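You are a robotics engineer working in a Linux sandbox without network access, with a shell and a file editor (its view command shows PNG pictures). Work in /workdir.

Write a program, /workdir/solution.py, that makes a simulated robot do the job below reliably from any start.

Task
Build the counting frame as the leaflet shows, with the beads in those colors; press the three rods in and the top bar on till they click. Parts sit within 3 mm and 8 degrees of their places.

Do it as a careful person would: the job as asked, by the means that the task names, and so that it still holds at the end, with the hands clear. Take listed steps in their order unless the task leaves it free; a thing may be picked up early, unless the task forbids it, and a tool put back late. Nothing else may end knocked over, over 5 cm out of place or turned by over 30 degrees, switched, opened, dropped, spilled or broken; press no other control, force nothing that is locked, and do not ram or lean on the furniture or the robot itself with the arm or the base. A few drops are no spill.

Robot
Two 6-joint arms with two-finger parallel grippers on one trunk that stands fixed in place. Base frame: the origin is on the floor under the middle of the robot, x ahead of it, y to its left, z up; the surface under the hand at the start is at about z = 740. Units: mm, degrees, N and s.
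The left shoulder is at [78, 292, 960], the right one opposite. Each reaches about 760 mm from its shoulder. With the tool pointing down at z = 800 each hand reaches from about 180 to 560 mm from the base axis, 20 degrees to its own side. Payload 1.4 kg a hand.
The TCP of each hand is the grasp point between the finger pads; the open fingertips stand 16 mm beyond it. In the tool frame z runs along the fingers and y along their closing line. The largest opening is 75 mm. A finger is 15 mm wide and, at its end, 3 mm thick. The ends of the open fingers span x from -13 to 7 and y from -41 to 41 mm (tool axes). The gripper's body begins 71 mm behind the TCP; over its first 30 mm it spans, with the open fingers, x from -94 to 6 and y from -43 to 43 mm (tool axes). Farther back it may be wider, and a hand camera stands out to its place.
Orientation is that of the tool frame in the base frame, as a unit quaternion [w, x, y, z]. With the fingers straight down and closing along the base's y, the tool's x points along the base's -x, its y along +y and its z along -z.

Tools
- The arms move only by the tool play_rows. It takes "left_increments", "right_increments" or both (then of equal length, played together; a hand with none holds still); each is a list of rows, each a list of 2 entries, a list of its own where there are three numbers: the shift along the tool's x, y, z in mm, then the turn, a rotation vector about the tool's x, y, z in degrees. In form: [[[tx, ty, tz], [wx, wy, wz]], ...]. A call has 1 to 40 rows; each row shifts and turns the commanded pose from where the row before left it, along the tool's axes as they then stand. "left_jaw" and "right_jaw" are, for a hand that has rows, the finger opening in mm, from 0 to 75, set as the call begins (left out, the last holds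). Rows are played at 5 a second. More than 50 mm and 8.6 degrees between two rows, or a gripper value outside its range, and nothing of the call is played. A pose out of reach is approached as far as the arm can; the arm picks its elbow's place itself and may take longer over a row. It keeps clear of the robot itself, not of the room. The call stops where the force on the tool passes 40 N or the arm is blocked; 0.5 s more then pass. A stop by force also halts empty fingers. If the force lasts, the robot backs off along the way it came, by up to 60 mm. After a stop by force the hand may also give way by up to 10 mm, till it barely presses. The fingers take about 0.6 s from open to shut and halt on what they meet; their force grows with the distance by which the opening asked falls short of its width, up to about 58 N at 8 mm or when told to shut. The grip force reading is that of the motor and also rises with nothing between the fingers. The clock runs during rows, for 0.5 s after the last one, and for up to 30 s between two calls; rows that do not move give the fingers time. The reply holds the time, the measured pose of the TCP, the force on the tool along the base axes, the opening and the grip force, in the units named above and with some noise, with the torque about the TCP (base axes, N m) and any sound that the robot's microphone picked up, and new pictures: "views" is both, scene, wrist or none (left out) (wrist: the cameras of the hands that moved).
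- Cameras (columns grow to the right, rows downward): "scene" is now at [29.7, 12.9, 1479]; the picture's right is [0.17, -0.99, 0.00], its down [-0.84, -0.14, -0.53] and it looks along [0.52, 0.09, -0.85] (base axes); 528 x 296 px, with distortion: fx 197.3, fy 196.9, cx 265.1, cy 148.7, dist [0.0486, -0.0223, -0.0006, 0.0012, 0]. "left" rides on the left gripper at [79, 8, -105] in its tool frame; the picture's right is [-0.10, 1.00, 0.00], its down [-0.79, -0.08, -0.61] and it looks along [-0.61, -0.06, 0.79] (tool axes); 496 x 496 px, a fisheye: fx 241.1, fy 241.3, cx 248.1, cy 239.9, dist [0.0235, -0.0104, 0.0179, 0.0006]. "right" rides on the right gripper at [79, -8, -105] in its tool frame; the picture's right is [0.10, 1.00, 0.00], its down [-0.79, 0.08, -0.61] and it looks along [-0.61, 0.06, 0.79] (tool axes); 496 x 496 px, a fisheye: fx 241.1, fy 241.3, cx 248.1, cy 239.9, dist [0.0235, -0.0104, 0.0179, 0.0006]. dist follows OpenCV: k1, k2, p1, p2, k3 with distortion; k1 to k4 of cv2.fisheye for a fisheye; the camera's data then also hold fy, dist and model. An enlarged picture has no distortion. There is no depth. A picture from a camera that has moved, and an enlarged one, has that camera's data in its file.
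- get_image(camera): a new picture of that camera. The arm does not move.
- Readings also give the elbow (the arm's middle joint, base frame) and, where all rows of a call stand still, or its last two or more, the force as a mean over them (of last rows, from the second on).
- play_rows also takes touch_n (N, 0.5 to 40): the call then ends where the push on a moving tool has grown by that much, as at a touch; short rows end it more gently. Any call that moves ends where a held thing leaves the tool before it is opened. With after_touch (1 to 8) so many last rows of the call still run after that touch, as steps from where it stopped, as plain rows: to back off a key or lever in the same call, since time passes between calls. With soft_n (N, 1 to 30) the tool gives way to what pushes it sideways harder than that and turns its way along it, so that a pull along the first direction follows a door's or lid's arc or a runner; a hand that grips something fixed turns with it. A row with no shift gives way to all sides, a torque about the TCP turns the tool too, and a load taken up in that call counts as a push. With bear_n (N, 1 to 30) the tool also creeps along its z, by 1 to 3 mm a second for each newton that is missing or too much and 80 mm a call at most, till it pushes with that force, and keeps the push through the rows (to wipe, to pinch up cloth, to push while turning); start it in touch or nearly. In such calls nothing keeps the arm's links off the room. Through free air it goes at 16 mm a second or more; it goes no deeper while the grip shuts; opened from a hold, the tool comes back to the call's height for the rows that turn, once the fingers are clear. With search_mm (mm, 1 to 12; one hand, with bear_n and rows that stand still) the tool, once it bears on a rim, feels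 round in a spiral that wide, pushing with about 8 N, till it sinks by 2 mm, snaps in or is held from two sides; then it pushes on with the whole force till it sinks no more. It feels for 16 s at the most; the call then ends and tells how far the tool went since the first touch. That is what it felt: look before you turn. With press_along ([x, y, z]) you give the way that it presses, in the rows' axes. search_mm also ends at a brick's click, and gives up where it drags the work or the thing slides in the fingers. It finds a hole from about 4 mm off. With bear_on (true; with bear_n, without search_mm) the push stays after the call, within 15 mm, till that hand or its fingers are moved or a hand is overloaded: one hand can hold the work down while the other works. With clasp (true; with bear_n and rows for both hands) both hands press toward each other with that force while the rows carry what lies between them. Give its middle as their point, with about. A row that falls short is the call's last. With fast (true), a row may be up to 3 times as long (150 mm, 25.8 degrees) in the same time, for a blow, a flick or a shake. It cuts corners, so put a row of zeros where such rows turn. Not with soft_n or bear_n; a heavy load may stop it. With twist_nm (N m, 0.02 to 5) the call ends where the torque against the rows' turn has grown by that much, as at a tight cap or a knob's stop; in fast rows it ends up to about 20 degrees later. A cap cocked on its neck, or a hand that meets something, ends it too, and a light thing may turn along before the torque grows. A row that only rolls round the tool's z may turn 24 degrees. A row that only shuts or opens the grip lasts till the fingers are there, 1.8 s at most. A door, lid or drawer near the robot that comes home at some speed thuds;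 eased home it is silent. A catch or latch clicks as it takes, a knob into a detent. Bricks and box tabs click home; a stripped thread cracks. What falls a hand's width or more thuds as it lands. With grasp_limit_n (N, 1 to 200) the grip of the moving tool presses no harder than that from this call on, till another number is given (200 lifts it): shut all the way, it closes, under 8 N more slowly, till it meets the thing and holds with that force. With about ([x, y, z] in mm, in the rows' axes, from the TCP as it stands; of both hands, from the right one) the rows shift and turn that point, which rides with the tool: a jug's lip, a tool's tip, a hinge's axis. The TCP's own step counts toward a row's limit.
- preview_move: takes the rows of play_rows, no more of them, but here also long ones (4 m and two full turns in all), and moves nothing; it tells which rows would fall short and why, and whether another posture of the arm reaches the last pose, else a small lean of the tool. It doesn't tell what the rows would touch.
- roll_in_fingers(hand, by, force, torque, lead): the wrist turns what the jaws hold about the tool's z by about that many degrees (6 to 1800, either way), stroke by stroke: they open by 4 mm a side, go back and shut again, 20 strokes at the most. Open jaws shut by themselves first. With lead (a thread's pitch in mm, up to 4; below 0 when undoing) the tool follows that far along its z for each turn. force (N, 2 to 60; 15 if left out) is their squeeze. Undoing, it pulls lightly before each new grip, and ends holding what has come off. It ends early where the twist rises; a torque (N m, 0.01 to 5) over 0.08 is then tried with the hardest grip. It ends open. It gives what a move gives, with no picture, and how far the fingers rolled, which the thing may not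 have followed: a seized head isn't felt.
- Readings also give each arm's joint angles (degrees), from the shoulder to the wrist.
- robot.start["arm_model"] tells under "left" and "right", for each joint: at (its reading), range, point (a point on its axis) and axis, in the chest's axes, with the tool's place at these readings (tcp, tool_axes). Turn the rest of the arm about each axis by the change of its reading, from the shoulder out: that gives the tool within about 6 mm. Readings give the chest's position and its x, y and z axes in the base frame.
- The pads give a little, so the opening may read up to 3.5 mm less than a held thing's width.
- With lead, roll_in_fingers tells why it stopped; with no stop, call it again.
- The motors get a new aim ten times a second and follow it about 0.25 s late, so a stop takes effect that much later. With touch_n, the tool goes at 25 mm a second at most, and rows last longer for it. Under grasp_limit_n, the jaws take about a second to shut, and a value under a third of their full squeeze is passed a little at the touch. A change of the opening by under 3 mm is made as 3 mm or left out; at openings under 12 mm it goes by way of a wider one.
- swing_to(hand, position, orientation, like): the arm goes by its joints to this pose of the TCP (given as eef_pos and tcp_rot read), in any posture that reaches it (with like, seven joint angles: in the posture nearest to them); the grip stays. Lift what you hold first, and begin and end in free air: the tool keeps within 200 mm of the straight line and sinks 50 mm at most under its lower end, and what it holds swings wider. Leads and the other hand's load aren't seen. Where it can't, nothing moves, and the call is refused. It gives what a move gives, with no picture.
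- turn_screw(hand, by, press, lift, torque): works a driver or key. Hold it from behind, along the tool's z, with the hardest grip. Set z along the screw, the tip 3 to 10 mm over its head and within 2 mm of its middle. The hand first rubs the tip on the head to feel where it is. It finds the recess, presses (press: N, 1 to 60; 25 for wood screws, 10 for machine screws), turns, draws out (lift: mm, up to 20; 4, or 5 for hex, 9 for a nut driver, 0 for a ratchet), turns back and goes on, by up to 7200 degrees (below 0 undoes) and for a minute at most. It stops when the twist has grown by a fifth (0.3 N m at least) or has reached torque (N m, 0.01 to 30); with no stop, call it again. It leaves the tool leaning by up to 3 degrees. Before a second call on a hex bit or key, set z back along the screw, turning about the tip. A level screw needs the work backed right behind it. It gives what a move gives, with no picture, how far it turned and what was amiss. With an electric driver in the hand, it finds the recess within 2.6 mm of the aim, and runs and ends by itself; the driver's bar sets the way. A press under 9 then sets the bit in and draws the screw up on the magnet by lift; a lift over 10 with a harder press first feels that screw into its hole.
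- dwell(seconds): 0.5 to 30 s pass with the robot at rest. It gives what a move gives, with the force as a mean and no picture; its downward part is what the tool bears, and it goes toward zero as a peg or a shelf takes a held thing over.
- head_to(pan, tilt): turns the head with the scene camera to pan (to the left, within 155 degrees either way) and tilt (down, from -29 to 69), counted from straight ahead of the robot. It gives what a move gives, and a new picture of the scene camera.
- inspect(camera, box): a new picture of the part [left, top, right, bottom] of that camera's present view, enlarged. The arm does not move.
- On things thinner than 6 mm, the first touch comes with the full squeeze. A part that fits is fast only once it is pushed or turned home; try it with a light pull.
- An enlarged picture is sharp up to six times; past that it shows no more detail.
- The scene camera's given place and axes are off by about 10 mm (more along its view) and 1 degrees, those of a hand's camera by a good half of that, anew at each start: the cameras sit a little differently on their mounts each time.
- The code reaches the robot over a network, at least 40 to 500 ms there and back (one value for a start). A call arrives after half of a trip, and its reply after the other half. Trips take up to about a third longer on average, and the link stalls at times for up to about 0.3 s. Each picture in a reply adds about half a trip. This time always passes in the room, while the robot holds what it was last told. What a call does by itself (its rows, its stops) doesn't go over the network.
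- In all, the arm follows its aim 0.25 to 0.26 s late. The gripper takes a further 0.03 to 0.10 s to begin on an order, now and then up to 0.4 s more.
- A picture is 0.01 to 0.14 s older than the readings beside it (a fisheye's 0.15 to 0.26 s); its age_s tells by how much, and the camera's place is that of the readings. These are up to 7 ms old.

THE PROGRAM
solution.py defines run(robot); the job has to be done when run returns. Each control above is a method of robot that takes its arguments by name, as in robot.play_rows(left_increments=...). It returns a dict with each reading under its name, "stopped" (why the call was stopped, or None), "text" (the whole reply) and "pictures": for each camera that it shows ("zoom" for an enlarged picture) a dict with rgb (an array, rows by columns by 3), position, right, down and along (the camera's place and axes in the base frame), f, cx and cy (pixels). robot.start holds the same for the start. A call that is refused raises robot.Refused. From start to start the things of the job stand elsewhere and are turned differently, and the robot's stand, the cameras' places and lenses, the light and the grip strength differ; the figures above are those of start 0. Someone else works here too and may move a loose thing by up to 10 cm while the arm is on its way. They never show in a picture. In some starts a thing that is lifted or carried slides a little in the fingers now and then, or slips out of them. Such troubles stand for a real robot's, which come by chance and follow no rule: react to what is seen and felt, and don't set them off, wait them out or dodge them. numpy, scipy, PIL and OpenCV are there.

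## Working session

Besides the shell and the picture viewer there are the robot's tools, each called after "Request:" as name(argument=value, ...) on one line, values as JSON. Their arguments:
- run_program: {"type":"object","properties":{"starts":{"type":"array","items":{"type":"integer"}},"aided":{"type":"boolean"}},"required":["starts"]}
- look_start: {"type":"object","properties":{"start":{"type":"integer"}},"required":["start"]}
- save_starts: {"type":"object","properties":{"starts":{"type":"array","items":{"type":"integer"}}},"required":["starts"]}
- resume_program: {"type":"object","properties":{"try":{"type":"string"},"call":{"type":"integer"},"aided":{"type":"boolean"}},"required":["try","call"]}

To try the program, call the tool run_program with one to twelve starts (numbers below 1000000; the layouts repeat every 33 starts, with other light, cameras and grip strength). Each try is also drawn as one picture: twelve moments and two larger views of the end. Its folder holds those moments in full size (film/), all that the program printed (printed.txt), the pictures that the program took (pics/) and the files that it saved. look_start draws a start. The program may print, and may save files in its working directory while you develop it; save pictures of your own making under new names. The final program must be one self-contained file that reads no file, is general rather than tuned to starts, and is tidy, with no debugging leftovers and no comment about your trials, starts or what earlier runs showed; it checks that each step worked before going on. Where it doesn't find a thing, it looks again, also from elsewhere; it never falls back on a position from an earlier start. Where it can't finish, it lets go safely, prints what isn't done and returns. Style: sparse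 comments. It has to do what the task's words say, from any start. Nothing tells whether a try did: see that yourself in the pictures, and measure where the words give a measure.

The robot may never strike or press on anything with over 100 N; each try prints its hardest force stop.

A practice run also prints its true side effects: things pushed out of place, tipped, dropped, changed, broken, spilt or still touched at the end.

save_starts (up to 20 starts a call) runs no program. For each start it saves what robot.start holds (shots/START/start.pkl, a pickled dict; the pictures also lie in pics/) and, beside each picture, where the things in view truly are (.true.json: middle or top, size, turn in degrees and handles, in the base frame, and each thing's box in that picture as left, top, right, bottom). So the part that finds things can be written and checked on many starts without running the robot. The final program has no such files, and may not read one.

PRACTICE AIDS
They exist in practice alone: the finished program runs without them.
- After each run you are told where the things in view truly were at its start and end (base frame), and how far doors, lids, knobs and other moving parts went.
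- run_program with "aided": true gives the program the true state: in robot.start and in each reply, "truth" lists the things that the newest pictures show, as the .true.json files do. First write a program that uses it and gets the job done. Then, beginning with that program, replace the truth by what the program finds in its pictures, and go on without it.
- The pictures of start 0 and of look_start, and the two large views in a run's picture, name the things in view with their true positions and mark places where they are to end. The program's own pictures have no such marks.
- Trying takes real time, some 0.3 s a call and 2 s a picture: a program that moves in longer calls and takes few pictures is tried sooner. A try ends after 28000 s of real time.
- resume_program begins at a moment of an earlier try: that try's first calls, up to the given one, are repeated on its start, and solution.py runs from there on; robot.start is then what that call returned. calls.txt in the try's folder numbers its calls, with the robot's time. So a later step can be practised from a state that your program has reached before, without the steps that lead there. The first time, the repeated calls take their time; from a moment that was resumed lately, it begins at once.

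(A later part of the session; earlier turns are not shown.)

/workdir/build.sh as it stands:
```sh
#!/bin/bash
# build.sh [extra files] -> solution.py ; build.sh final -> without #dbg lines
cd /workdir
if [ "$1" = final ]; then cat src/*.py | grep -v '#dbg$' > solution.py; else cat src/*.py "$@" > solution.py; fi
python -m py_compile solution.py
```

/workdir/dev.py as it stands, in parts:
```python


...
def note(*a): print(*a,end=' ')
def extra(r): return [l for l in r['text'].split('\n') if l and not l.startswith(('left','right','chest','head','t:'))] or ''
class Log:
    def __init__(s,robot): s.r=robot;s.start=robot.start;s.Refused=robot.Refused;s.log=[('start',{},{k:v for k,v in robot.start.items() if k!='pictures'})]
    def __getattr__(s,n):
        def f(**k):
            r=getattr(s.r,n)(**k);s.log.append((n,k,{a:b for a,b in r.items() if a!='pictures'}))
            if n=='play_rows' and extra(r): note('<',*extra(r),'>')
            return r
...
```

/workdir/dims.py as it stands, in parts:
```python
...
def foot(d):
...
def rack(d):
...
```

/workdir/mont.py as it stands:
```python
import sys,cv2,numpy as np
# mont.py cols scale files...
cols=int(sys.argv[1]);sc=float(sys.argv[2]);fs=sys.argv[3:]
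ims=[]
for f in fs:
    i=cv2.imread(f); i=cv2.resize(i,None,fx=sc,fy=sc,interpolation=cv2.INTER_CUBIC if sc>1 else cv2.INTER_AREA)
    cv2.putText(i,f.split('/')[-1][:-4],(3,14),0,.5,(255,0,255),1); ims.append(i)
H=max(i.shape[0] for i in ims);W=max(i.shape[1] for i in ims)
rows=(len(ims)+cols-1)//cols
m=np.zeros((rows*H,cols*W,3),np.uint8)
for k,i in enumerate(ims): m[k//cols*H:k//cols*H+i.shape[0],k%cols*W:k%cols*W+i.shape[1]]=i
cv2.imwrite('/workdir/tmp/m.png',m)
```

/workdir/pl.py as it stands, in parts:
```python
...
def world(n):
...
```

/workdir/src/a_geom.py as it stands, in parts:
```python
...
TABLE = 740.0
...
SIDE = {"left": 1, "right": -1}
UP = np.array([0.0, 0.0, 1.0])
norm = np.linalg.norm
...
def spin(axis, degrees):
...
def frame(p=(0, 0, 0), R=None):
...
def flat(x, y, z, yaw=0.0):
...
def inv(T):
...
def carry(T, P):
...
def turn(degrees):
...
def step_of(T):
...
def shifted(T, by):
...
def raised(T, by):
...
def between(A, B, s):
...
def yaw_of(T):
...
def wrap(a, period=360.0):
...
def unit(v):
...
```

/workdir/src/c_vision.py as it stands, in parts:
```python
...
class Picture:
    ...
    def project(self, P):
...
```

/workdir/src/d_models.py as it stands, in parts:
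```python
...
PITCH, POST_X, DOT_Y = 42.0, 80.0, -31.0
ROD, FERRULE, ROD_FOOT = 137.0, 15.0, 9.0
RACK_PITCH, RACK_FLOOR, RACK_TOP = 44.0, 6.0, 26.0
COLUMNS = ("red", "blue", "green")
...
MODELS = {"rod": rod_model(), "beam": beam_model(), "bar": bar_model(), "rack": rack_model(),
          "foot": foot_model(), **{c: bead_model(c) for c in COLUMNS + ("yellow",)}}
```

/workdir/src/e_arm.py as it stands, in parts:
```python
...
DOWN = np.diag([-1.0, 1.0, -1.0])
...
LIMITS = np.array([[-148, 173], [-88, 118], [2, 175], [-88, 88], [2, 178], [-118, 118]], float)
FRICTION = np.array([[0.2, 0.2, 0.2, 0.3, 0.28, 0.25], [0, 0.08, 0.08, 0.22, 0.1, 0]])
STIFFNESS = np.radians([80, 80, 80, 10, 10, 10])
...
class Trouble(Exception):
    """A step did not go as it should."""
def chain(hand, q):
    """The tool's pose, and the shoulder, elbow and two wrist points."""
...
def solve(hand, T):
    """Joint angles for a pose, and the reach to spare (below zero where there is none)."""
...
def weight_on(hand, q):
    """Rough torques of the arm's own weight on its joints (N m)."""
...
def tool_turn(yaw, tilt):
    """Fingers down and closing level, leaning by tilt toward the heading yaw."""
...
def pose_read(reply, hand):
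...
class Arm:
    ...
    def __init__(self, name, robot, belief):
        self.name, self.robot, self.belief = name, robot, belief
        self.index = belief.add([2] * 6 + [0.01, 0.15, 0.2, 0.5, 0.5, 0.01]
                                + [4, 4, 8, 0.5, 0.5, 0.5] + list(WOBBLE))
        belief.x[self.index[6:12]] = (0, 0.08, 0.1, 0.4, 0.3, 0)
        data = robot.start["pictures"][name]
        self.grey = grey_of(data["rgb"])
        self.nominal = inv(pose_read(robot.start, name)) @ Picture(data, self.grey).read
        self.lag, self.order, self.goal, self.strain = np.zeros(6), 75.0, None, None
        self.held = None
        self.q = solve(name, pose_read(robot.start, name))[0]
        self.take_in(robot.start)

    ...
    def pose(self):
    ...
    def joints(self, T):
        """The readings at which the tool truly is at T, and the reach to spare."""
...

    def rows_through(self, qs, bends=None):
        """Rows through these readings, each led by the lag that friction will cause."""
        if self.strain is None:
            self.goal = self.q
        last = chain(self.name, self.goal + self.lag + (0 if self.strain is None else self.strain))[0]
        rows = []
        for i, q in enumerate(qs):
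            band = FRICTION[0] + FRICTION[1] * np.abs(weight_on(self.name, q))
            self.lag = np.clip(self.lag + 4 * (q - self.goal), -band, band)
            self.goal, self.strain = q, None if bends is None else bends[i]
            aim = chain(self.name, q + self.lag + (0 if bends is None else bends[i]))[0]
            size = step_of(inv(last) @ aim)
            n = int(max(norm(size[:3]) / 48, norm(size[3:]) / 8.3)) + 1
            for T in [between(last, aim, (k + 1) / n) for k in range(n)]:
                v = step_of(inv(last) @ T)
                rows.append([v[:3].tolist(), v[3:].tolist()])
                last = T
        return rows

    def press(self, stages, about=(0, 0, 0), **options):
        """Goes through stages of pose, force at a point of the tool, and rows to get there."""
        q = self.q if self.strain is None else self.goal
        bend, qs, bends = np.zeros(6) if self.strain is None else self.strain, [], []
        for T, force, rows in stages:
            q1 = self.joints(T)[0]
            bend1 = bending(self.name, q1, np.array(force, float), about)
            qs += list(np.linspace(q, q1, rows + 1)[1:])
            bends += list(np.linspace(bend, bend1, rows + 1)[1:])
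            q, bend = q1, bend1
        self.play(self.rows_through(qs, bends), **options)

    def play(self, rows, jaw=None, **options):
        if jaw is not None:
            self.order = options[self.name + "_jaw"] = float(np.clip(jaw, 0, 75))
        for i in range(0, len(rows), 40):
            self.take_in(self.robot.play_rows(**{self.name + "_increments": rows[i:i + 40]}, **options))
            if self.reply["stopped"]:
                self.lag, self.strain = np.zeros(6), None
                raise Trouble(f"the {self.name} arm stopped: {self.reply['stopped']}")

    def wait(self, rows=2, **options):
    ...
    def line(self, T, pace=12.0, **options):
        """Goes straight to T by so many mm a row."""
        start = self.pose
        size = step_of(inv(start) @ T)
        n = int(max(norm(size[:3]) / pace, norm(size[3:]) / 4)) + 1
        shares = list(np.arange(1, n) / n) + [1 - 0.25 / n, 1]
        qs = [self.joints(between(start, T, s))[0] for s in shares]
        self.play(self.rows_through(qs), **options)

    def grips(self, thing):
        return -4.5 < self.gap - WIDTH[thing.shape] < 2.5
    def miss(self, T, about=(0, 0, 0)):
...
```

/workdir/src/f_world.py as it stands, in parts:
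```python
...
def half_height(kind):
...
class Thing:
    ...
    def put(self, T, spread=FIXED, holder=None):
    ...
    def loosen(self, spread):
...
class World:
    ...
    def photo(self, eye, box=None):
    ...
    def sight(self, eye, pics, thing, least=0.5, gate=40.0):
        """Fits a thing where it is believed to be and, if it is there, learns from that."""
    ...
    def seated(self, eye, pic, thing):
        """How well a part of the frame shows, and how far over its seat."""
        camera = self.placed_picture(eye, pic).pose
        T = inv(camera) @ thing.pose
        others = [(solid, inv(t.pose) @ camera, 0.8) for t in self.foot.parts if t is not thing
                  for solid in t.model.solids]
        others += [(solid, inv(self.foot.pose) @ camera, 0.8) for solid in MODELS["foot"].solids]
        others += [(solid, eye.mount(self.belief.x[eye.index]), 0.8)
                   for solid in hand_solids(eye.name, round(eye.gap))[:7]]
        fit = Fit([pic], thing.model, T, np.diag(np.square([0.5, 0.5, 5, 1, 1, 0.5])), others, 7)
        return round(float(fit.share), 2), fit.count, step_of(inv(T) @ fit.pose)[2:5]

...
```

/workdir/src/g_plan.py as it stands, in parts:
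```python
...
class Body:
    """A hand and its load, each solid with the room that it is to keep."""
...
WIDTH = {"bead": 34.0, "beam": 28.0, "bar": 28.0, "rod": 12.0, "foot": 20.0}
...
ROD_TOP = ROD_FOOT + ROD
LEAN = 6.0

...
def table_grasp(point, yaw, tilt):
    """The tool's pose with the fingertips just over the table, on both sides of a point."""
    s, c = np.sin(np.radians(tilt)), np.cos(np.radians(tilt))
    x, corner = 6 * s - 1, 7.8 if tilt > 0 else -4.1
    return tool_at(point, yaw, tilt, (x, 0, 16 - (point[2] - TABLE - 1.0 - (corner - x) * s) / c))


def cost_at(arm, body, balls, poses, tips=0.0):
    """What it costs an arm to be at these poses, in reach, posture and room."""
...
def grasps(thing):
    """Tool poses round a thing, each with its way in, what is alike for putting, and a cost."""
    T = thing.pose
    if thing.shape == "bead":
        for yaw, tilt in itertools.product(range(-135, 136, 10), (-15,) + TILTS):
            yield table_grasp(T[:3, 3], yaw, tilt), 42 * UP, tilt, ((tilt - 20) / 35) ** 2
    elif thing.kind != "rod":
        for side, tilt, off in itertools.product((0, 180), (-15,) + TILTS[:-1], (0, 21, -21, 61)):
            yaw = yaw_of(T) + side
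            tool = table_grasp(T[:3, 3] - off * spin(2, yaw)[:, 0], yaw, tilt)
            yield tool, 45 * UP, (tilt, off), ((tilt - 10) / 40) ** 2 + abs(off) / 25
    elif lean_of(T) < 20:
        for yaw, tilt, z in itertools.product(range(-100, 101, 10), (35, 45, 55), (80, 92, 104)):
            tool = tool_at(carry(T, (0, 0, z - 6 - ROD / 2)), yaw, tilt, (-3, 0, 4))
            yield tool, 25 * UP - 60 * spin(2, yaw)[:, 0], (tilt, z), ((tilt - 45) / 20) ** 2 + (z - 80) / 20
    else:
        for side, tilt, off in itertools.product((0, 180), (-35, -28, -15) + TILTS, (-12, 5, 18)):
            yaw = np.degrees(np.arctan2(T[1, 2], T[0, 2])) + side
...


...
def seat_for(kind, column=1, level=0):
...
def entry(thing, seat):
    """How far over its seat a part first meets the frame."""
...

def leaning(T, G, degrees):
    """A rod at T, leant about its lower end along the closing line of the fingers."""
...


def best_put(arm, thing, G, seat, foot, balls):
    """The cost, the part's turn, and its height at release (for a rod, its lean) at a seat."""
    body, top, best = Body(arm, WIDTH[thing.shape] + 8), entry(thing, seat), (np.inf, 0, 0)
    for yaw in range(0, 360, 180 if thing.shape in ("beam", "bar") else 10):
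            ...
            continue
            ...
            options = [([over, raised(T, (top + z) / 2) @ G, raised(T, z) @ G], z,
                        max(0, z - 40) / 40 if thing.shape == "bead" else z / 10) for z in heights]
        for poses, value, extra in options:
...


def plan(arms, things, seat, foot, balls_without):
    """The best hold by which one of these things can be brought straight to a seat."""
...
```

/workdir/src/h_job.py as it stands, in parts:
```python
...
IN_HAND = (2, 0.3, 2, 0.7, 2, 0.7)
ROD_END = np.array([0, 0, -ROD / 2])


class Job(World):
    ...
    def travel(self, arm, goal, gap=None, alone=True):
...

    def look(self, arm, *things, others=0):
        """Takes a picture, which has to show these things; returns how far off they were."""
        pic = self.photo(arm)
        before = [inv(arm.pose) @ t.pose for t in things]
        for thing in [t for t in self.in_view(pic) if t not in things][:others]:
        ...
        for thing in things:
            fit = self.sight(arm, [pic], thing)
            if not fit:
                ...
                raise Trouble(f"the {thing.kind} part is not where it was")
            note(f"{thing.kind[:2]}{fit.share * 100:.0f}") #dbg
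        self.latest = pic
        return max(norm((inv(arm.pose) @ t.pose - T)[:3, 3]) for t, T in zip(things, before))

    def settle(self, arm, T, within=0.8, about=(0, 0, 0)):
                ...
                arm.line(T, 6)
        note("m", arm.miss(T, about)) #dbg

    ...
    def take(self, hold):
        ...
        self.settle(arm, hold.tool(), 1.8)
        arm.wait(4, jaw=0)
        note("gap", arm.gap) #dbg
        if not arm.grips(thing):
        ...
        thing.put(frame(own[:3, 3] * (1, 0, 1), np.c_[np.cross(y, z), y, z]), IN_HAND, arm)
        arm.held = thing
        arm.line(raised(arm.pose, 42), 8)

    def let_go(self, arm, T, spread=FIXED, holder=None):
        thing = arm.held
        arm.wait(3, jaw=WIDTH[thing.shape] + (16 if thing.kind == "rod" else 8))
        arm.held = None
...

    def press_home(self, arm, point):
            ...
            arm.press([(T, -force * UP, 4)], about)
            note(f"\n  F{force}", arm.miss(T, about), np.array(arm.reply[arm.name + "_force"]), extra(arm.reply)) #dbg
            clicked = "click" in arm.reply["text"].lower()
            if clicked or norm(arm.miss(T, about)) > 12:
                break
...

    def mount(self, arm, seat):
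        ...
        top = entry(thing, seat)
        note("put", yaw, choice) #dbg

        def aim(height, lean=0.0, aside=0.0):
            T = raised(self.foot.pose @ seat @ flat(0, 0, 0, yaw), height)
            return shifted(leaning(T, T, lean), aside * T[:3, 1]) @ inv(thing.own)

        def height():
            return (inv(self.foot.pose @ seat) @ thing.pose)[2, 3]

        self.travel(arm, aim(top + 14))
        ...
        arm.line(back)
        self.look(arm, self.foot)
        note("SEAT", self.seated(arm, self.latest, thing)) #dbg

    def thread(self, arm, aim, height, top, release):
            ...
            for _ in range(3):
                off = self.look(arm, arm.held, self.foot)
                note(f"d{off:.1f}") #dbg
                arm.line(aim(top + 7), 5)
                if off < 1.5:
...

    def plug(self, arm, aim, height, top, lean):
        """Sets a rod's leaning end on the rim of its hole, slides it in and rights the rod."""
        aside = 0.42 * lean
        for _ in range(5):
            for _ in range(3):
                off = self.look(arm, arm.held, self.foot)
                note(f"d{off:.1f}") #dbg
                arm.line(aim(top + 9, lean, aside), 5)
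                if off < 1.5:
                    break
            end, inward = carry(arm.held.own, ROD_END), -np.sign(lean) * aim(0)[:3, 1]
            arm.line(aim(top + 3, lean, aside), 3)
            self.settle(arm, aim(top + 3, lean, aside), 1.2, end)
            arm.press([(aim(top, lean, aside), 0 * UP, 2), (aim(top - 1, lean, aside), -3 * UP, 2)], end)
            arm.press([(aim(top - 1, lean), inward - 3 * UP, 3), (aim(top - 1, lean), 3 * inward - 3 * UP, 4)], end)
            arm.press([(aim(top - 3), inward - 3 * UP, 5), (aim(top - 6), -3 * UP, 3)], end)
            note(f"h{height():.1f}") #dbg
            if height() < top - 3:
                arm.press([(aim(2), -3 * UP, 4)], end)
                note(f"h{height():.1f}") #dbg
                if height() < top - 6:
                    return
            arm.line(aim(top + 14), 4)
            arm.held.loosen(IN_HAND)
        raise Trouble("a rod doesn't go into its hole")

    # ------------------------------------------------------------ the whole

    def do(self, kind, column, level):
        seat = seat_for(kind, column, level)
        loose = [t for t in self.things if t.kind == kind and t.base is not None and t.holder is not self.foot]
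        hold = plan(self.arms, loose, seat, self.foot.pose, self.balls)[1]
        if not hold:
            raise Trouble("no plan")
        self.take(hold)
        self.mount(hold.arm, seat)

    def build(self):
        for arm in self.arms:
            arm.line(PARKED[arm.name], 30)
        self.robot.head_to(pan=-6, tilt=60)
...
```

View /workdir/tmp/m.png

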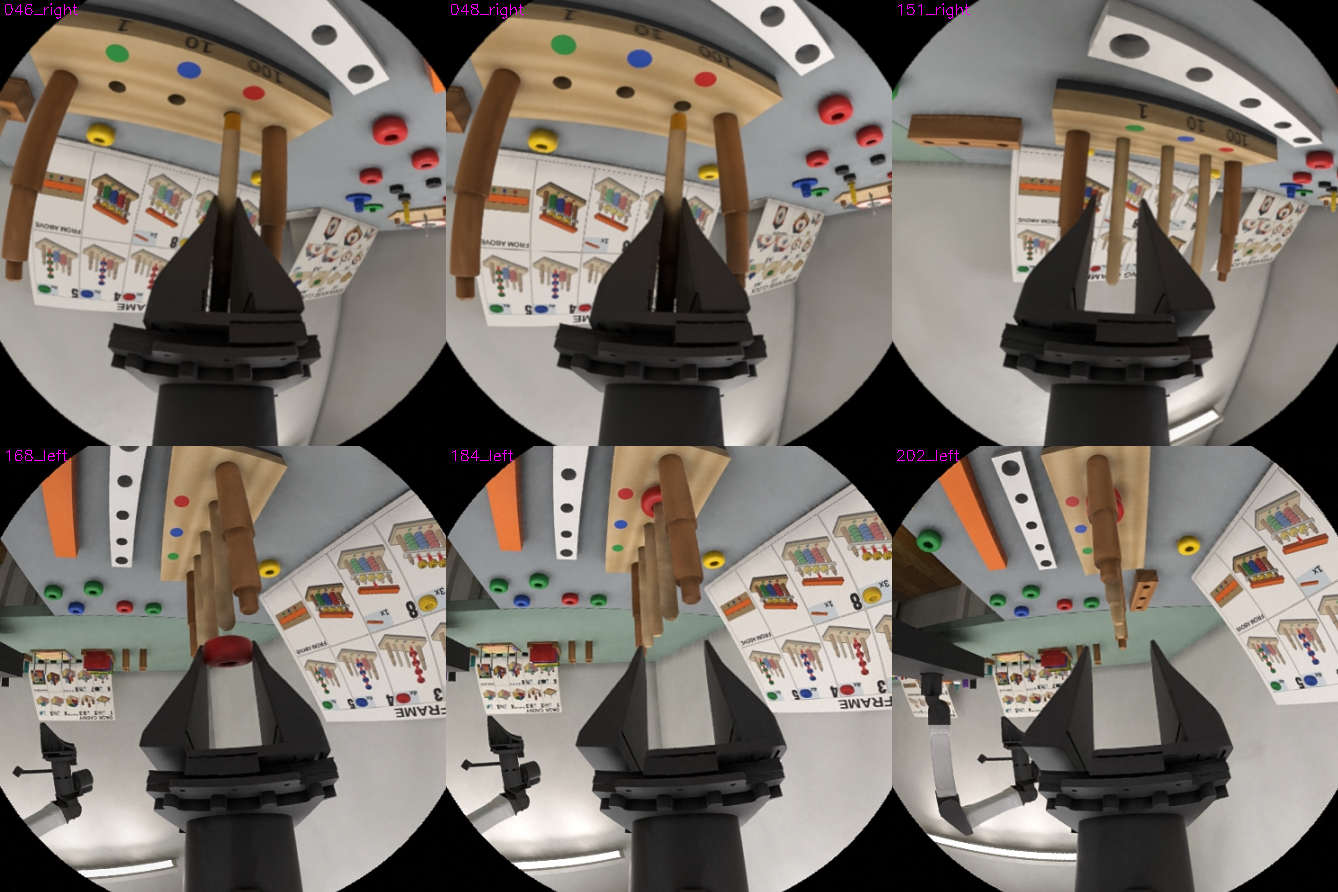

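```bash
cd /workdir
python - <<'E'
p='src/e_arm.py';s=open(p).read()
s=s.replace('''        self.lag, self.order, self.goal, self.strain = np.zeros(6), 75.0, None, None
        self.held = None
        self.q = solve(name, pose_read(robot.start, name))[0]
''','''        self.command = self.q = solve(name, pose_read(robot.start, name))[0]
        self.held = self.goal = self.strain = None
        self.lag, self.play_off, self.lessons = np.zeros(6), np.zeros((2, 6)), np.zeros((2, 6))
''')
a=s.index('    def rows_through');b=s.index('    def press(')
s=s[:a]+'''    def band(self, q):
        """How far the command leads each joint as it moves down and as it moves up."""
        return np.outer((-1, 1), FRICTION[0] + FRICTION[1] * np.abs(weight_on(self.name, q))) + self.play_off

    def rows_through(self, qs, bends=None):
        """Rows through these readings, each led by the lag that friction will cause."""
        if self.strain is None:
            low, high = self.band(self.q)
            self.goal, self.lag = self.q, np.clip(self.command - self.q, low - 0.4, high + 0.4)
        last, rows = chain(self.name, self.command)[0], []
        for i, q in enumerate(qs):
            low, high = self.band(q)
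            slack = np.exp(-np.abs(q - self.goal) / 2)
            self.lag = np.clip(self.lag + 4 * (q - self.goal), low + slack * np.minimum(self.lag - low, 0),
                               high + slack * np.maximum(self.lag - high, 0))
            self.goal, self.strain = q, None if bends is None else bends[i]
            self.command = q + self.lag + (0 if bends is None else bends[i])
            aim = chain(self.name, self.command)[0]
            size = step_of(inv(last) @ aim)
            n = int(max(norm(size[:3]) / 48, norm(size[3:]) / 8.3)) + 1
            for T in [between(last, aim, (k + 1) / n) for k in range(n)]:
                v = step_of(inv(last) @ T)
                rows.append([v[:3].tolist(), v[3:].tolist()])
                last = T
        return rows

    def learn_lag(self, moved):
        lag, band = self.command - self.q, self.band(self.q)
        if (np.maximum(lag - band[1], band[0] - lag) < 1.0).all() or self.lessons.sum() < 12:
            hit = np.outer((-1, 1), moved) > 0.4
            self.lessons += hit
            self.play_off += hit * np.clip(lag - band, -0.7, 0.7) / np.minimum(self.lessons + 1, 6)

'''+s[b:]
s=s.replace("self.order = options[","options[")
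s=s.replace('''                self.lag, self.strain = np.zeros(6), None
''','''                self.command, self.strain = self.q + self.band(self.q).mean(0), None
                self.lessons *= 0
''')
s=s.replace('''        self.play(self.rows_through(qs), **options)

    def grips''','''        before = self.q
        self.play(self.rows_through(qs), **options)
        if pace <= 12:
            self.learn_lag(self.q - before)

    def grips''')
s=s.replace("[[0.2, 0.2, 0.2, 0.3, 0.28, 0.25], [0, 0.08, 0.08, 0.22, 0.1, 0]]","[[0.2, 0.2, 0.2, 0.28, 0.28, 0.25], [0, 0.056, 0.07, 0.2, 0.1, 0]]")
open(p,'w').write(s)

p='src/d_models.py';s=open(p).read()
s=s.replace("137.0, 15.0, 9.0","140.0, 15.0, 9.0").replace("44.0, 6.0, 26.0","44.0, 3.5, 26.0")
open(p,'w').write(s)
p='src/g_plan.py';s=open(p).read()
s=s.replace("z - 6 - ROD / 2","z - RACK_FLOOR - ROD / 2").replace("- TABLE - 1.0 -","- TABLE - 2.5 -")
s=s.replace("Body(arm, WIDTH[thing.shape] + 8)","Body(arm, WIDTH[thing.shape] + 6)").replace("max(0, z - 40) / 40","max(0, z - 40) / 25")
open(p,'w').write(s)

p='src/h_job.py';s=open(p).read()
s=s.replace('''    def look(self, arm, *things, others=0):
        """Takes a picture, which has to show these things; returns how far off they were."""
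        pic = self.photo(arm)
''','''    def look(self, arm, *things, others=0, closely=None):
        """Takes a picture, which has to show these things; returns how far off they were."""
        pic = self.photo(arm)
        pics = [pic]
        if closely is not None:
            corner = np.clip(pic.project(closely) - 80, 0, pic.size - 160)
            pics.append(self.photo(arm, np.r_[corner, corner + 160]))
''')
s=s.replace("fit = self.sight(arm, [pic], thing)","fit = self.sight(arm, pics, thing)").replace("self.latest = pic\n","self.latest = pics\n")
s=s.replace('''        arm.wait(4, jaw=0)
''','''        before = arm.pose
        arm.wait(4, jaw=0)
''')
s=s.replace('''        arm.held = thing
''','''        thing.loosen(np.multiply((0.5, 0, 0.5, 0, 0, 0), norm(arm.miss(before) @ before[:3, :3] * (1, 0, 1))))
        arm.held = thing
''')
s=s.replace('''(16 if thing.kind == "rod" else 8)''','''(16 if thing.kind == "rod" else 6)''')
s=s.replace('''clicked = "click" in arm.reply["text"].lower()
            if clicked or norm(arm.miss(T, about)) > 12:''','''clicked = any(sound in arm.reply["text"] for sound in ("click", "snap"))
            if clicked or norm(arm.miss(T, about)) > 6 + 0.8 * force:''')
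s=s.replace('''note(f"\\n  F{force}", arm.miss(T, about), np.array(arm.reply[arm.name + "_force"]), extra(arm.reply)) #dbg''','''note(f"F{force}:{norm(arm.miss(T, about)):.0f}") #dbg''')
s=s.replace('''        self.look(arm, self.foot)
        note("SEAT", self.seated(arm, self.latest, thing)) #dbg
''','''        self.travel(arm, self.viewpoint(arm))
        self.look(arm, self.foot)
        note("SEAT", self.seated(arm, self.latest[0], thing), f"p{self.robot.n}") #dbg

    def viewpoint(self, arm):
        """A pose from which the hand's camera sees the frame's long side."""
        centre, body, balls = self.foot.pose[:3, 3], Body(arm, 50), self.balls()
        square = wrap(yaw_of(self.foot.pose) + 90, 180)
        poses = [(frame(centre + spin(2, square + yaw) @ (-away, 0, z), tool_turn(square + yaw, 20)),
                  (abs(yaw) + abs(away - 85) + abs(z - 85)) / 20)
                 for yaw in (0, -15, 15, -30, 30) for away in (85, 115) for z in (85, 115, 150)]
        return min(poses, key=lambda pair: pair[1] + cost_at(arm, body, balls, pair[:1]))[0]
''')
s=s.replace('''                off = self.look(arm, arm.held, self.foot)
                note(f"d{off:.1f}") #dbg
                arm.line(aim(top + 7), 5)''','''                off = self.look(arm, arm.held, self.foot, closely=raised(arm.held.pose, -15)[:3, 3])
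                note(f"d{off:.1f}") #dbg
                arm.line(aim(top + 7), 5)''')
s=s.replace('''                off = self.look(arm, arm.held, self.foot)
''','''                off = self.look(arm, arm.held, self.foot, closely=carry(arm.held.pose, ROD_END + 10 * UP))
''')
tip='''            note(carry(inv(self.foot.pose @ seat_for("rod", self.column)) @ arm.held.pose, ROD_END) - ROD_END) #dbg
'''
s=s.replace('''-3 * UP, 2)], end)
''','''-3 * UP, 2)], end)
'''+tip).replace('''3 * inward - 3 * UP, 4)], end)
''','''3 * inward - 3 * UP, 4)], end)
'''+tip)
s=s.replace('''        seat = seat_for(kind, column, level)
''','''        seat = seat_for(kind, column, level)
        self.column = column #dbg
''')
open(p,'w').write(s)
p='dev.py';s=open(p).read()
s=s.replace("LAST=5","LAST=20").replace("s.r=robot;","s.r=robot;s.n=0;").replace("            if n=='play_rows' and","            s.n+=n in('get_image','inspect')\n            if n=='play_rows' and")
open(p,'w').write(s)
E
./build.sh dev.py
```

```text
(no output)
```

Request:
run_program(starts=[0])

```text
start 0: the program crashed; ended at 193 s after 119 calls; force stops 0; side effects: abacus rod is still touched; picture: runs/014_start0/film.png
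truly, at the start (base frame, mm): counting frame foot middle [554.0, -1.0, 816.0], turned -83.0 degrees; red bead middle [458.0, 247.0, 748.0], turned 142.0 degrees; red bead middle [476.0, 163.0, 748.0], turned 104.0 degrees; red bead middle [467.0, -234.0, 748.0], turned -144.0 degrees; red bead middle [539.0, 263.0, 748.0], turned -167.0 degrees; blue bead middle [348.0, 266.0, 748.0], turned 99.0 degrees; blue bead middle [368.0, -242.0, 748.0], turned 130.0 degrees; blue bead middle [395.0, 330.0, 748.0], turned 119.0 degrees; blue bead middle [355.0, 166.0, 748.0], turned 140.0 degrees; green bead middle [324.0, 17.0, 748.0], turned 152.0 degrees; green bead middle [415.0, -164.0, 748.0], turned 47.0 degrees; green bead middle [525.0, -238.0, 748.0], turned -179.0 degrees; green bead middle [340.0, -177.0, 748.0], turned 151.0 degrees; yellow bead middle [675.0, -56.0, 748.0], turned -36.0 degrees; yellow bead middle [338.0, 88.0, 748.0], turned -169.0 degrees; yellow bead middle [671.0, 173.0, 748.0], turned 24.0 degrees
truly, at the end (base frame, mm): counting frame foot middle [554.0, -1.0, 816.0], turned -83.0 degrees; red bead middle [458.0, 247.0, 748.0], turned 142.0 degrees; red bead middle [476.0, 163.0, 748.0], turned 104.0 degrees; red bead middle [467.0, -234.0, 748.0], turned -144.0 degrees; red bead middle [539.0, 263.0, 748.0], turned -167.0 degrees; blue bead middle [348.0, 266.0, 748.0], turned 99.0 degrees; blue bead middle [368.0, -242.0, 748.0], turned 130.0 degrees; blue bead middle [395.0, 330.0, 748.0], turned 119.0 degrees; blue bead middle [355.0, 166.0, 748.0], turned 140.0 degrees; green bead middle [324.0, 17.0, 748.0], turned 152.0 degrees; green bead middle [415.0, -164.0, 748.0], turned 47.0 degrees; green bead middle [525.0,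 -238.0, 748.0], turned -179.0 degrees; green bead middle [340.0, -177.0, 748.0], turned 151.0 degrees; yellow bead middle [675.0, -56.0, 748.0], turned -36.0 degrees; yellow bead middle [338.0, 88.0, 748.0], turned -169.0 degrees; yellow bead middle [671.0, 173.0, 748.0], turned 24.0 degrees
missing [] 3/3 6/6 5/6 6/6 3/3 5/5 5/5 5/5 
 rod 0 0 #28 | r (45, 80) [ 629. -231.] ra93 d4.6 ra90 d0.9 m [0.7 0.2 0.7] gap 10.9 put 110 -6.0 ro88 fo94 d0.8 m [ 1.4 -0.3  1.6] [ 3.9 -0.3 15.4] [-1.1 -2.9 15. ] h14.7 ro85 fo94 d2.0 ro85 fo86 d1.5 ro84 fo94 d0.3 m [ 0.7 -0.   1.5] [ 0.1  1.  15. ] [-5.6 -2.  13.5] h7.3 h0.7 F6:2 F10:3 < heard: snap > F14:6 h0.5 fo98 SEAT (0.0, 0, array([0., 0., 0.])) p26 
 rod 1 0 #72 | r (45, 80) [ 628. -189.] ra94 d0.8 m [-0.6  0.3 -0.1] gap 10.9 put 90 -6.0 ro86 fo93 d0.6 m [ 0.9 -0.5 -0.1] [ 0.6 -3.3 15. ] [-13.4  -7.5  15.2] h14.7 ro87 fo92 d1.0 m [-0.5  0.7  0.8] [ 2.7 -1.  14.1] [-12.4  -6.3  14.5] h13.8 ro88 fo93 d0.4 m [ 0.  -0.3 -0.1] [ 0.6 -2.6 14.3] [-8.2 -5.3 14.2] h13.4 ro89 fo93 d0.7 m [ 0.9  0.2 -0.7] [ 1.1 -1.3 14.1] [-13.6  -6.1  14.4] h13.5 ro89 fo93 d0.3 m [ 0.5  0.5 -0.7] [ 2.5 -0.8 14. ] [-2.5 -2.3 14. ] h13.2 
calls 120 real 181 cpu 11
Traceback (most recent call last):
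  File "solution.py", line 1564, in run
    try: run0(L)
         ~~~~^^^
  File "solution.py", line 1544, in run
    Job(robot).build()
    ~~~~~~~~~~~~~~~~^^
  File "solution.py", line 1538, in build
    self.do(*step)
    ~~~~~~~^^^^^^^
  File "solution.py", line 1527, in do
    self.mount(hold.arm, seat)
    ~~~~~~~~~~^^^^^^^^^^^^^^^^
  File "solution.py", line 1445, in mount
    (self.plug if thing.kind == "rod" else self.thread)(arm, aim, height, top, choice)
    ~~~~~~~~~~~~~~~~~~~~~~~~~~~~~~~~~~~~~~~~~~~~~~~~~~~^^^^^^^^^^^^^^^^^^^^^^^^^^^^^^^
  File "solution.py", line 1515, in plug
    raise Trouble("a rod doesn't go into its hole")
<run_path>.Trouble: a rod doesn't go into its hole
```

```bash
cd /workdir && python - <<'E'
p='src/g_plan.py';s=open(p).read()
s=s.replace("LEAN = 6.0","LEAN = 15.0")
a=s.index('def leaning(');b=s.index('def plan(')
s=s[:a]+'''def leaning(T, lean):
    """A rod at T with its top leant by so many degrees, as a level vector, about its lower end."""
    end = carry(T, ROD_END)
    return frame(end, turn(np.cross(UP, lean))) @ shifted(T, -end)


def rod_leans(arm, T, balls):
    """Leans for a rod at T that are clear of the frame, best across the plane of the arm."""
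    heading = -SIDE[arm.name] * arm.joints(frame(T[:3, 3], DOWN))[0][0]
    for off, side in itertools.product((0, 15, -15, 30, -30), (90, -90)):
        lean = LEAN * spin(2, heading + side + off)[:, 0]
        rod = np.vstack([carry(leaning(T, lean * s), MODELS["rod"].balls[4:, :3]) for s in (0.6, 0.85, 1.1)])
        if (norm(rod[:, None] - balls[:, :3], axis=2) - balls[:, 3]).min() > 8:
            yield lean, abs(off) / 25


def best_put(arm, thing, G, seat, foot, balls):
    """The cost, the part's turn, and its height at release (for a rod, its lean) at a seat."""
    body, top, best = Body(arm, WIDTH[thing.shape] + 6), entry(thing, seat), (np.inf, 0, 0)
    leans = list(rod_leans(arm, raised(foot @ seat, top), balls)) if thing.kind == "rod" else []
    most = {"bead": top - 20, "beam": 20}.get(thing.shape, 0)
    for yaw in range(0, 360, 180 if thing.shape in ("beam", "bar") else 10):
        T = foot @ seat @ flat(0, 0, 0, yaw)
        poses = [raised(T, z) @ G for z in (top + 14, (top + most) / 2, most)]
        if thing.kind == "rod":
            poses.append(shifted(T @ G, -45 * unit((T @ G)[:3, 2] * (1, 1, 0))))
        cost = cost_at(arm, body, balls, poses)
        if cost >= best[0]:
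            continue
        for lean, extra in leans:
            leant = [leaning(raised(T, z), lean * s) @ G for z, s in ((top + 10, 1), (top, 1), (top, 0.5))]
            best = min(best, (max(cost, cost_at(arm, body, balls, leant)) + extra, yaw, tuple(lean)))
        for z in [] if thing.kind == "rod" else list(np.arange(most, 1, -8)) + [0]:
            cost = max(cost, cost_at(arm, body, balls, [raised(T, z) @ G]))
            if cost >= best[0]:
                break
            best = min(best, (cost + (max(0, z - 40) / 25 if thing.shape == "bead" else z / 10), yaw, z))
    return best


'''+s[b:]
s=s.replace("LEAN = 15.0","ROD_END = np.array([0, 0, -ROD / 2])\nLEAN = 15.0")
open(p,'w').write(s)

p='src/h_job.py';s=open(p).read()
s=s.replace("ROD_END = np.array([0, 0, -ROD / 2])\n","")
s=s.replace('''        def aim(height, lean=0.0, aside=0.0):
            T = raised(self.foot.pose @ seat @ flat(0, 0, 0, yaw), height)
            return shifted(leaning(T, T, lean), aside * T[:3, 1]) @ inv(thing.own)

        def height():
            return (inv(self.foot.pose @ seat) @ thing.pose)[2, 3]
''','''        def aim(height, lean=0 * UP, aside=0):
            T = raised(self.foot.pose @ seat @ flat(0, 0, 0, yaw), height)
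            return shifted(leaning(T, lean), aside) @ inv(thing.own)

        def height():
            point = ROD_END * (thing.kind == "rod")
            return (carry(thing.pose, point) - carry(self.foot.pose @ seat, point))[2]
''')
s=s.replace('note("put", yaw, choice)','note("put", yaw, np.array(choice))')
a=s.index('    def plug(');b=s.index('    # ------------------------------------------------------------ the whole')
s=s[:a]+'''    def plug(self, arm, aim, height, top, lean):
        """Sets a rod's leaning end on the rim of its hole, slides it in and rights the rod."""
        lean = np.array(lean)
        way = unit(lean)
        for dither in (0, 0, 1.5, -1.5, 0, 3, -3, 0):
            side = dither * np.cross(UP, way)
            start = side - 5 * way
            for _ in range(3):
                arm.line(aim(top + 10, lean, start), 6)
                off = self.look(arm, arm.held, self.foot, closely=carry(arm.held.pose, ROD_END + 10 * UP))
                note(f"d{off:.1f}") #dbg
                if off < 2:
                    break
            end = carry(arm.held.own, ROD_END)
            tip = lambda: -arm.miss(aim(top), end) @ np.c_[way, np.cross(UP, way), UP] #dbg
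            arm.line(aim(top + 4, lean, start), 3)
            self.settle(arm, aim(top + 4, lean, start), 1.2, end)
            arm.press([(aim(top, lean, start), 0 * UP, 3), (aim(top - 1, lean, start), -1.5 * UP, 2)], end)
            note(tip()) #dbg
            for push in (0, 0.6, 1.2, 1.8):
                arm.press([(aim(top - 1, lean, side), push * way - 2.5 * UP, 3)], end)
                note(tip()) #dbg
                past = -arm.miss(aim(top), end) @ way
                if past > 4:
                    break
            else:
                arm.press([(aim(top - 3), 1.5 * way - 3 * UP, 8), (aim(top - 6), -3 * UP, 3)], end)
                note(tip()) #dbg
            if height() < top - 3:
                arm.press([(aim(2), -3 * UP, 4)], end)
                note(f"h{height():.1f}") #dbg
                if height() < top - 6 and not TEST(self):
                    return
            arm.line(raised(arm.pose, top + 12 - height()), 4)
            arm.held.loosen(np.multiply(IN_HAND, 0.5))
            note("\\n   ") #dbg
        raise Trouble("a rod doesn't go into its hole")

'''+s[b:]
s=s.replace("        self.column = column #dbg\n","")
open(p,'w').write(s)
p='dev.py';s=open(p).read()
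s=s.replace("LAST=20","LAST=3\ndef TEST(j):\n    j.tn=getattr(j,'tn',0)+1;return j.tn%3")
open(p,'w').write(s)
E
./build.sh dev.py; python - <<'E'
import sys;sys.argv=['x']
from pl import *
for n in (0,17):
    w=world(n);t0=time.time()
    for c in range(3):
        seat=seat_for('rod',c);ts=list(w.rack.parts)
        cost,h=plan(w.arms,ts,seat,w.foot.pose,w.balls);print(n,c,cost,h and (h.arm.name,h.key,best_put(h.arm,h.thing,h.G,seat,w.foot.pose,w.balls(h.thing))),time.time()-t0);h.thing.put(seat,holder=w.foot)
E
```

```text
Traceback (most recent call last):
  File "<stdin>", line 7, in <module>
  File "<string>", line 1303, in plan
  File "<string>", line 1284, in best_put
TypeError: '<' not supported between instances of 'tuple' and 'int'
```

```bash
cd /workdir && python - <<'E'
p='src/g_plan.py';s=open(p).read()
s=s.replace("entry(thing, seat), (np.inf, 0, 0)\n","entry(thing, seat), (np.inf, -1, 0)\n")
open(p,'w').write(s)
E
./build.sh dev.py; python - <<'E'
import sys;sys.argv=['x']
from pl import *
for n in (0,17,8):
    w=world(n);t0=time.time()
    for c in range(3):
        seat=seat_for('rod',c);ts=list(w.rack.parts)
        cost,h=plan(w.arms,ts,seat,w.foot.pose,w.balls);b=best_put(h.arm,h.thing,h.G,seat,w.foot.pose,w.balls(h.thing));print(n,c,round(cost,1),h.arm.name,h.key,b[1],np.array(b[2]),round(time.time()-t0));h.thing.put(seat,holder=w.foot)
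E
```

```text
0 0 0.4 right (45, 80) 10 [  8.  -12.7   0. ] 1
0 1 0.7 right (45, 80) 340 [  7.2 -13.1   0. ] 3
0 2 2.0 right (45, 80) 350 [-12.3   8.6   0. ] 5
17 0 0.6 right (45, 80) 350 [-5.6 13.9  0. ] 1
17 1 0.5 right (45, 80) 10 [-6.5 13.5  0. ] 2
17 2 2.4 right (45, 80) 340 [-12.9   7.7   0. ] 4
8 0 0.4 right (45, 80) 200 [  5.7 -13.9   0. ] 1
8 1 0.6 right (45, 80) 170 [  4.8 -14.2   0. ] 3
8 2 2.1 right (45, 80) 200 [-10.5  10.7   0. ] 6
```

Request:
run_program(starts=[0])

```text
start 0: the program ran to its end; ended at 334 s after 198 calls; force stops 0; side effects: none; picture: runs/015_start0/film.png
truly, at the start (base frame, mm): counting frame foot middle [554.0, -1.0, 816.0], turned -83.0 degrees; red bead middle [458.0, 247.0, 748.0], turned 142.0 degrees; red bead middle [476.0, 163.0, 748.0], turned 104.0 degrees; red bead middle [467.0, -234.0, 748.0], turned -144.0 degrees; red bead middle [539.0, 263.0, 748.0], turned -167.0 degrees; blue bead middle [348.0, 266.0, 748.0], turned 99.0 degrees; blue bead middle [368.0, -242.0, 748.0], turned 130.0 degrees; blue bead middle [395.0, 330.0, 748.0], turned 119.0 degrees; blue bead middle [355.0, 166.0, 748.0], turned 140.0 degrees; green bead middle [324.0, 17.0, 748.0], turned 152.0 degrees; green bead middle [415.0, -164.0, 748.0], turned 47.0 degrees; green bead middle [525.0, -238.0, 748.0], turned -179.0 degrees; green bead middle [340.0, -177.0, 748.0], turned 151.0 degrees; yellow bead middle [675.0, -56.0, 748.0], turned -36.0 degrees; yellow bead middle [338.0, 88.0, 748.0], turned -169.0 degrees; yellow bead middle [671.0, 173.0, 748.0], turned 24.0 degrees
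truly, at the end (base frame, mm): counting frame foot middle [553.0, -1.0, 816.0], turned -83.0 degrees; red bead middle [458.0, 247.0, 748.0], turned 142.0 degrees; red bead middle [476.0, 163.0, 748.0], turned 104.0 degrees; red bead middle [467.0, -234.0, 748.0], turned -144.0 degrees; red bead middle [539.0, 263.0, 748.0], turned -167.0 degrees; blue bead middle [348.0, 266.0, 748.0], turned 99.0 degrees; blue bead middle [368.0, -242.0, 748.0], turned 130.0 degrees; blue bead middle [395.0, 330.0, 748.0], turned 119.0 degrees; blue bead middle [355.0, 166.0, 748.0], turned 140.0 degrees; green bead middle [324.0, 17.0, 748.0], turned 152.0 degrees; green bead middle [415.0, -164.0, 748.0], turned 47.0 degrees; green bead middle [525.0, -238.0, 748.0], turned -179.0 degrees; green bead middle [340.0, -177.0, 748.0], turned 151.0 degrees; yellow bead middle [675.0, -56.0, 748.0], turned -36.0 degrees; yellow bead middle [338.0, 88.0, 748.0], turned -169.0 degrees; yellow bead middle [671.0, 173.0, 748.0], turned 24.0 degrees
missing [] 3/3 6/6 5/6 6/6 3/3 5/5 5/5 5/5 
 rod 0 0 #28 | r (45, 80) [ 628. -232.] ra93 d4.1 ra91 d0.8 m [0.8 0.5 0.4] gap 10.9 put 110 [  8.1 -12.6   0. ] ro87 fo87 d1.1 m [ 2.1 -0.4  1.8] [-3.2  1.3  0.2] [-0.1  0.7 -1.6] [ 0.5  1.  -4. ] [ 1.1  1.  -4.1] [ 1.8  1.1 -4.3] [ -2.1   0.3 -13.3] h1.5 
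    ro87 fo92 d0.5 m [0.2 0.8 1.6] [-5.4 -0.3  0.2] [-3.7 -0.4  0. ] [-3.2 -0.3 -0. ] [-1.2 -0.3 -0.6] [ 2.2  1.3 -3.2] [ -1.6   0.6 -13.4] h1.1 
    ro82 fo94 d0.2 m [-2.7  1.1 -1.4] [-6.4  2.1 -0.3] [-2.7  2.2 -0.8] [ 0.7  0.8 -2.1] [ 1.   1.6 -4.7] [ 1.5  1.6 -4.6] [-1.6  0.7 -9.6] h1.2 F6:2 F10:3 < heard: snap > F14:6 h0.8 fo99 SEAT (0.0, 0, array([0., 0., 0.])) p24 
 rod 1 0 #87 | r (45, 80) [ 628. -189.] ra95 d0.7 m [-0.5  1.1 -0. ] gap 10.9 put 80 [  7.3 -13.1   0. ] ro87 fo91 d0.8 m [-0.1  0.8  1.8] [-4.   1.5 -1.4] [-0.9  1.  -1.9] [ 0.8  0.5 -4.1] [ 1.2  0.6 -4.2] [ 1.6  0.6 -4.1] [ -1.8   0.4 -13.7] h1.1 
    ro86 fo90 d0.6 m [ 0.4 -0.2 -0.4] [-4.9  0.4 -0.9] [-4.3  0.2 -1.1] [-1.7  0.1 -1.6] [ 1.4  0.7 -4.3] [ 1.9  1.  -4.1] [ -1.9   0.6 -13.9] h0.9 
    ro86 fo91 d0.4 m [-0.2 -0.5  0.7] [-6.8  1.2 -1.1] [-4.4  0.8 -1.1] [-3.5  0.6 -1.3] [-2.9  0.8 -1.4] [ 1.8  0.8 -3.8] [ -1.8   0.7 -13.8] h0.5 F6:1 F10:3 < heard: snap > F14:5 h0.1 fo99 SEAT (1.0, 62, array([ 0.1, -0. , -0.1])) p32 
 rod 2 0 #138 | r (45, 80) [ 627. -146.] ra96 d2.4 m [-0.1 -1.1  0.4] gap 10.9 put 100 [-12.4   8.5   0. ] ro84 fo94 d1.9 m [-0.8 -1.5 -0.8] [-4.   0.9  0.3] [-0.6  0.3 -0.1] [ 0.1 -0.1 -0.2] [ 1.1 -0.6 -0.8] [ 1.8 -1.3 -1.5] [ -0.    0.1 -12.8] h0.4 
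    ro84 fo95 d1.5 m [-3.  -1.4 -1.5] [-3.8 -0.4 -0.3] [-0.6 -0.5 -1.4] [ 0.2 -1.3 -2. ] [ 0.5 -1.6 -2.1] [ 1.2 -2.1 -1.8] [ -0.1   0.3 -13. ] h0.1 
    ro83 fo94 d1.1 m [ 0.3  1.4 -0.3] [-3.1  1.5 -0.2] [-1.8  0.9  0.2] [-0.9  0.4 -0.2] [ 0.1  0.  -0.4] [ 0.7 -0.4 -0.5] [  0.6  -0.7 -12.2] h0.1 F6:1 F10:2 F14:4 < heard: snap > F18:7 h-0.5 fo99 SEAT (1.0, 10, array([0. , 0. , 0.2])) p40 
calls 199 real 355 cpu 16
```

```bash
cd /workdir
P=runs/015_start0/pics; python mont.py 2 0.8 $(ls $P/*.png | sort -t/ -k4 -n | tail -n +5 | sed -n '24p;40p')
```

```text
(no output)
```

View /workdir/tmp/m.png

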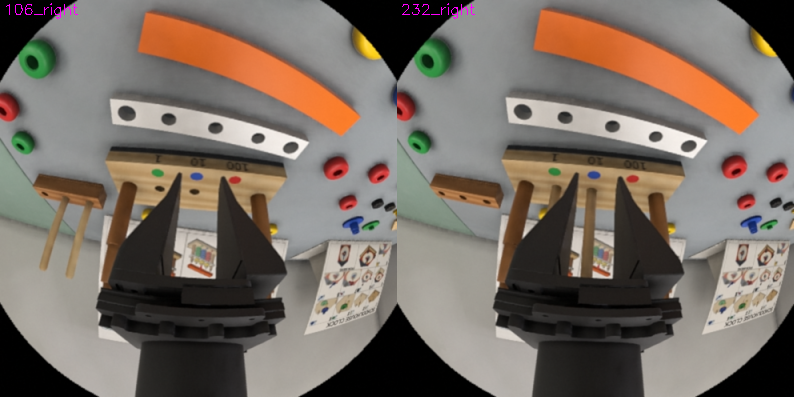

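```bash
cd /workdir && python - <<'E'
p='src/h_job.py';s=open(p).read()
s=s.replace("self.viewpoint(arm))","self.viewpoint(arm, seat[2, 3] + half_height(thing.kind)))")
s=s.replace("def viewpoint(self, arm):","def viewpoint(self, arm, height):")
s=s.replace('''"""A pose from which the hand's camera sees the frame's long side."""''','''"""A pose from which the hand's camera sees the frame's long side up to this height."""''')
s=s.replace('''tool_turn(square + yaw, 20)),
                  (abs(yaw) + abs(away - 85) + abs(z - 85)) / 20)
                 for yaw in (0, -15, 15, -30, 30) for away in (85, 115) for z in (85, 115, 150)]''','''tool_turn(square + yaw, 46)),
                  (abs(yaw) + away + z) / 20)
                 for yaw in (0, -15, 15, -30, 30) for away in (60, 90) for z in height + np.array([35, 60, 100])]''')
import re
s=s.replace("                note(tip()) #dbg\n","").replace("            note(tip()) #dbg\n","")
s=re.sub(r"            tip = lambda.*\n","",s)
s=s.replace(" and not TEST(self)","")
s=s.replace('''        note("m", arm.miss(T, about)) #dbg''','''        if norm(arm.miss(T, about)) > 2.5: note("m", arm.miss(T, about)) #dbg''')
s=s.replace('''            note(f"{thing.kind[:2]}{fit.share * 100:.0f}") #dbg''','''            if fit.share < 0.7: note(f"{thing.kind[:2]}{fit.share * 100:.0f}") #dbg''')
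s=s.replace('''        note("gap", arm.gap) #dbg''','''        note(f"g{arm.gap}/{norm(arm.miss(before)):.0f}") #dbg''')
open(p,'w').write(s)
p='src/f_world.py';s=open(p).read()
s=s.replace("return round(float(fit.share), 2), fit.count, step_of(inv(T) @ fit.pose)[2:5]","return f'{fit.share:.2f}/{fit.count}/{step_of(inv(T) @ fit.pose)[2]:.1f}'")
open(p,'w').write(s)
p='dev.py';s=open(p).read()
s=s.replace("LAST=3\ndef TEST(j):\n    j.tn=getattr(j,'tn',0)+1;return j.tn%3","LAST=20")
s=s.replace("note('<',*extra(r),'>')","note('<'+' '.join(extra(r)).replace('heard: ','')+'>')")
open(p,'w').write(s)
E
./build.sh dev.py
```

```text
(no output)
```

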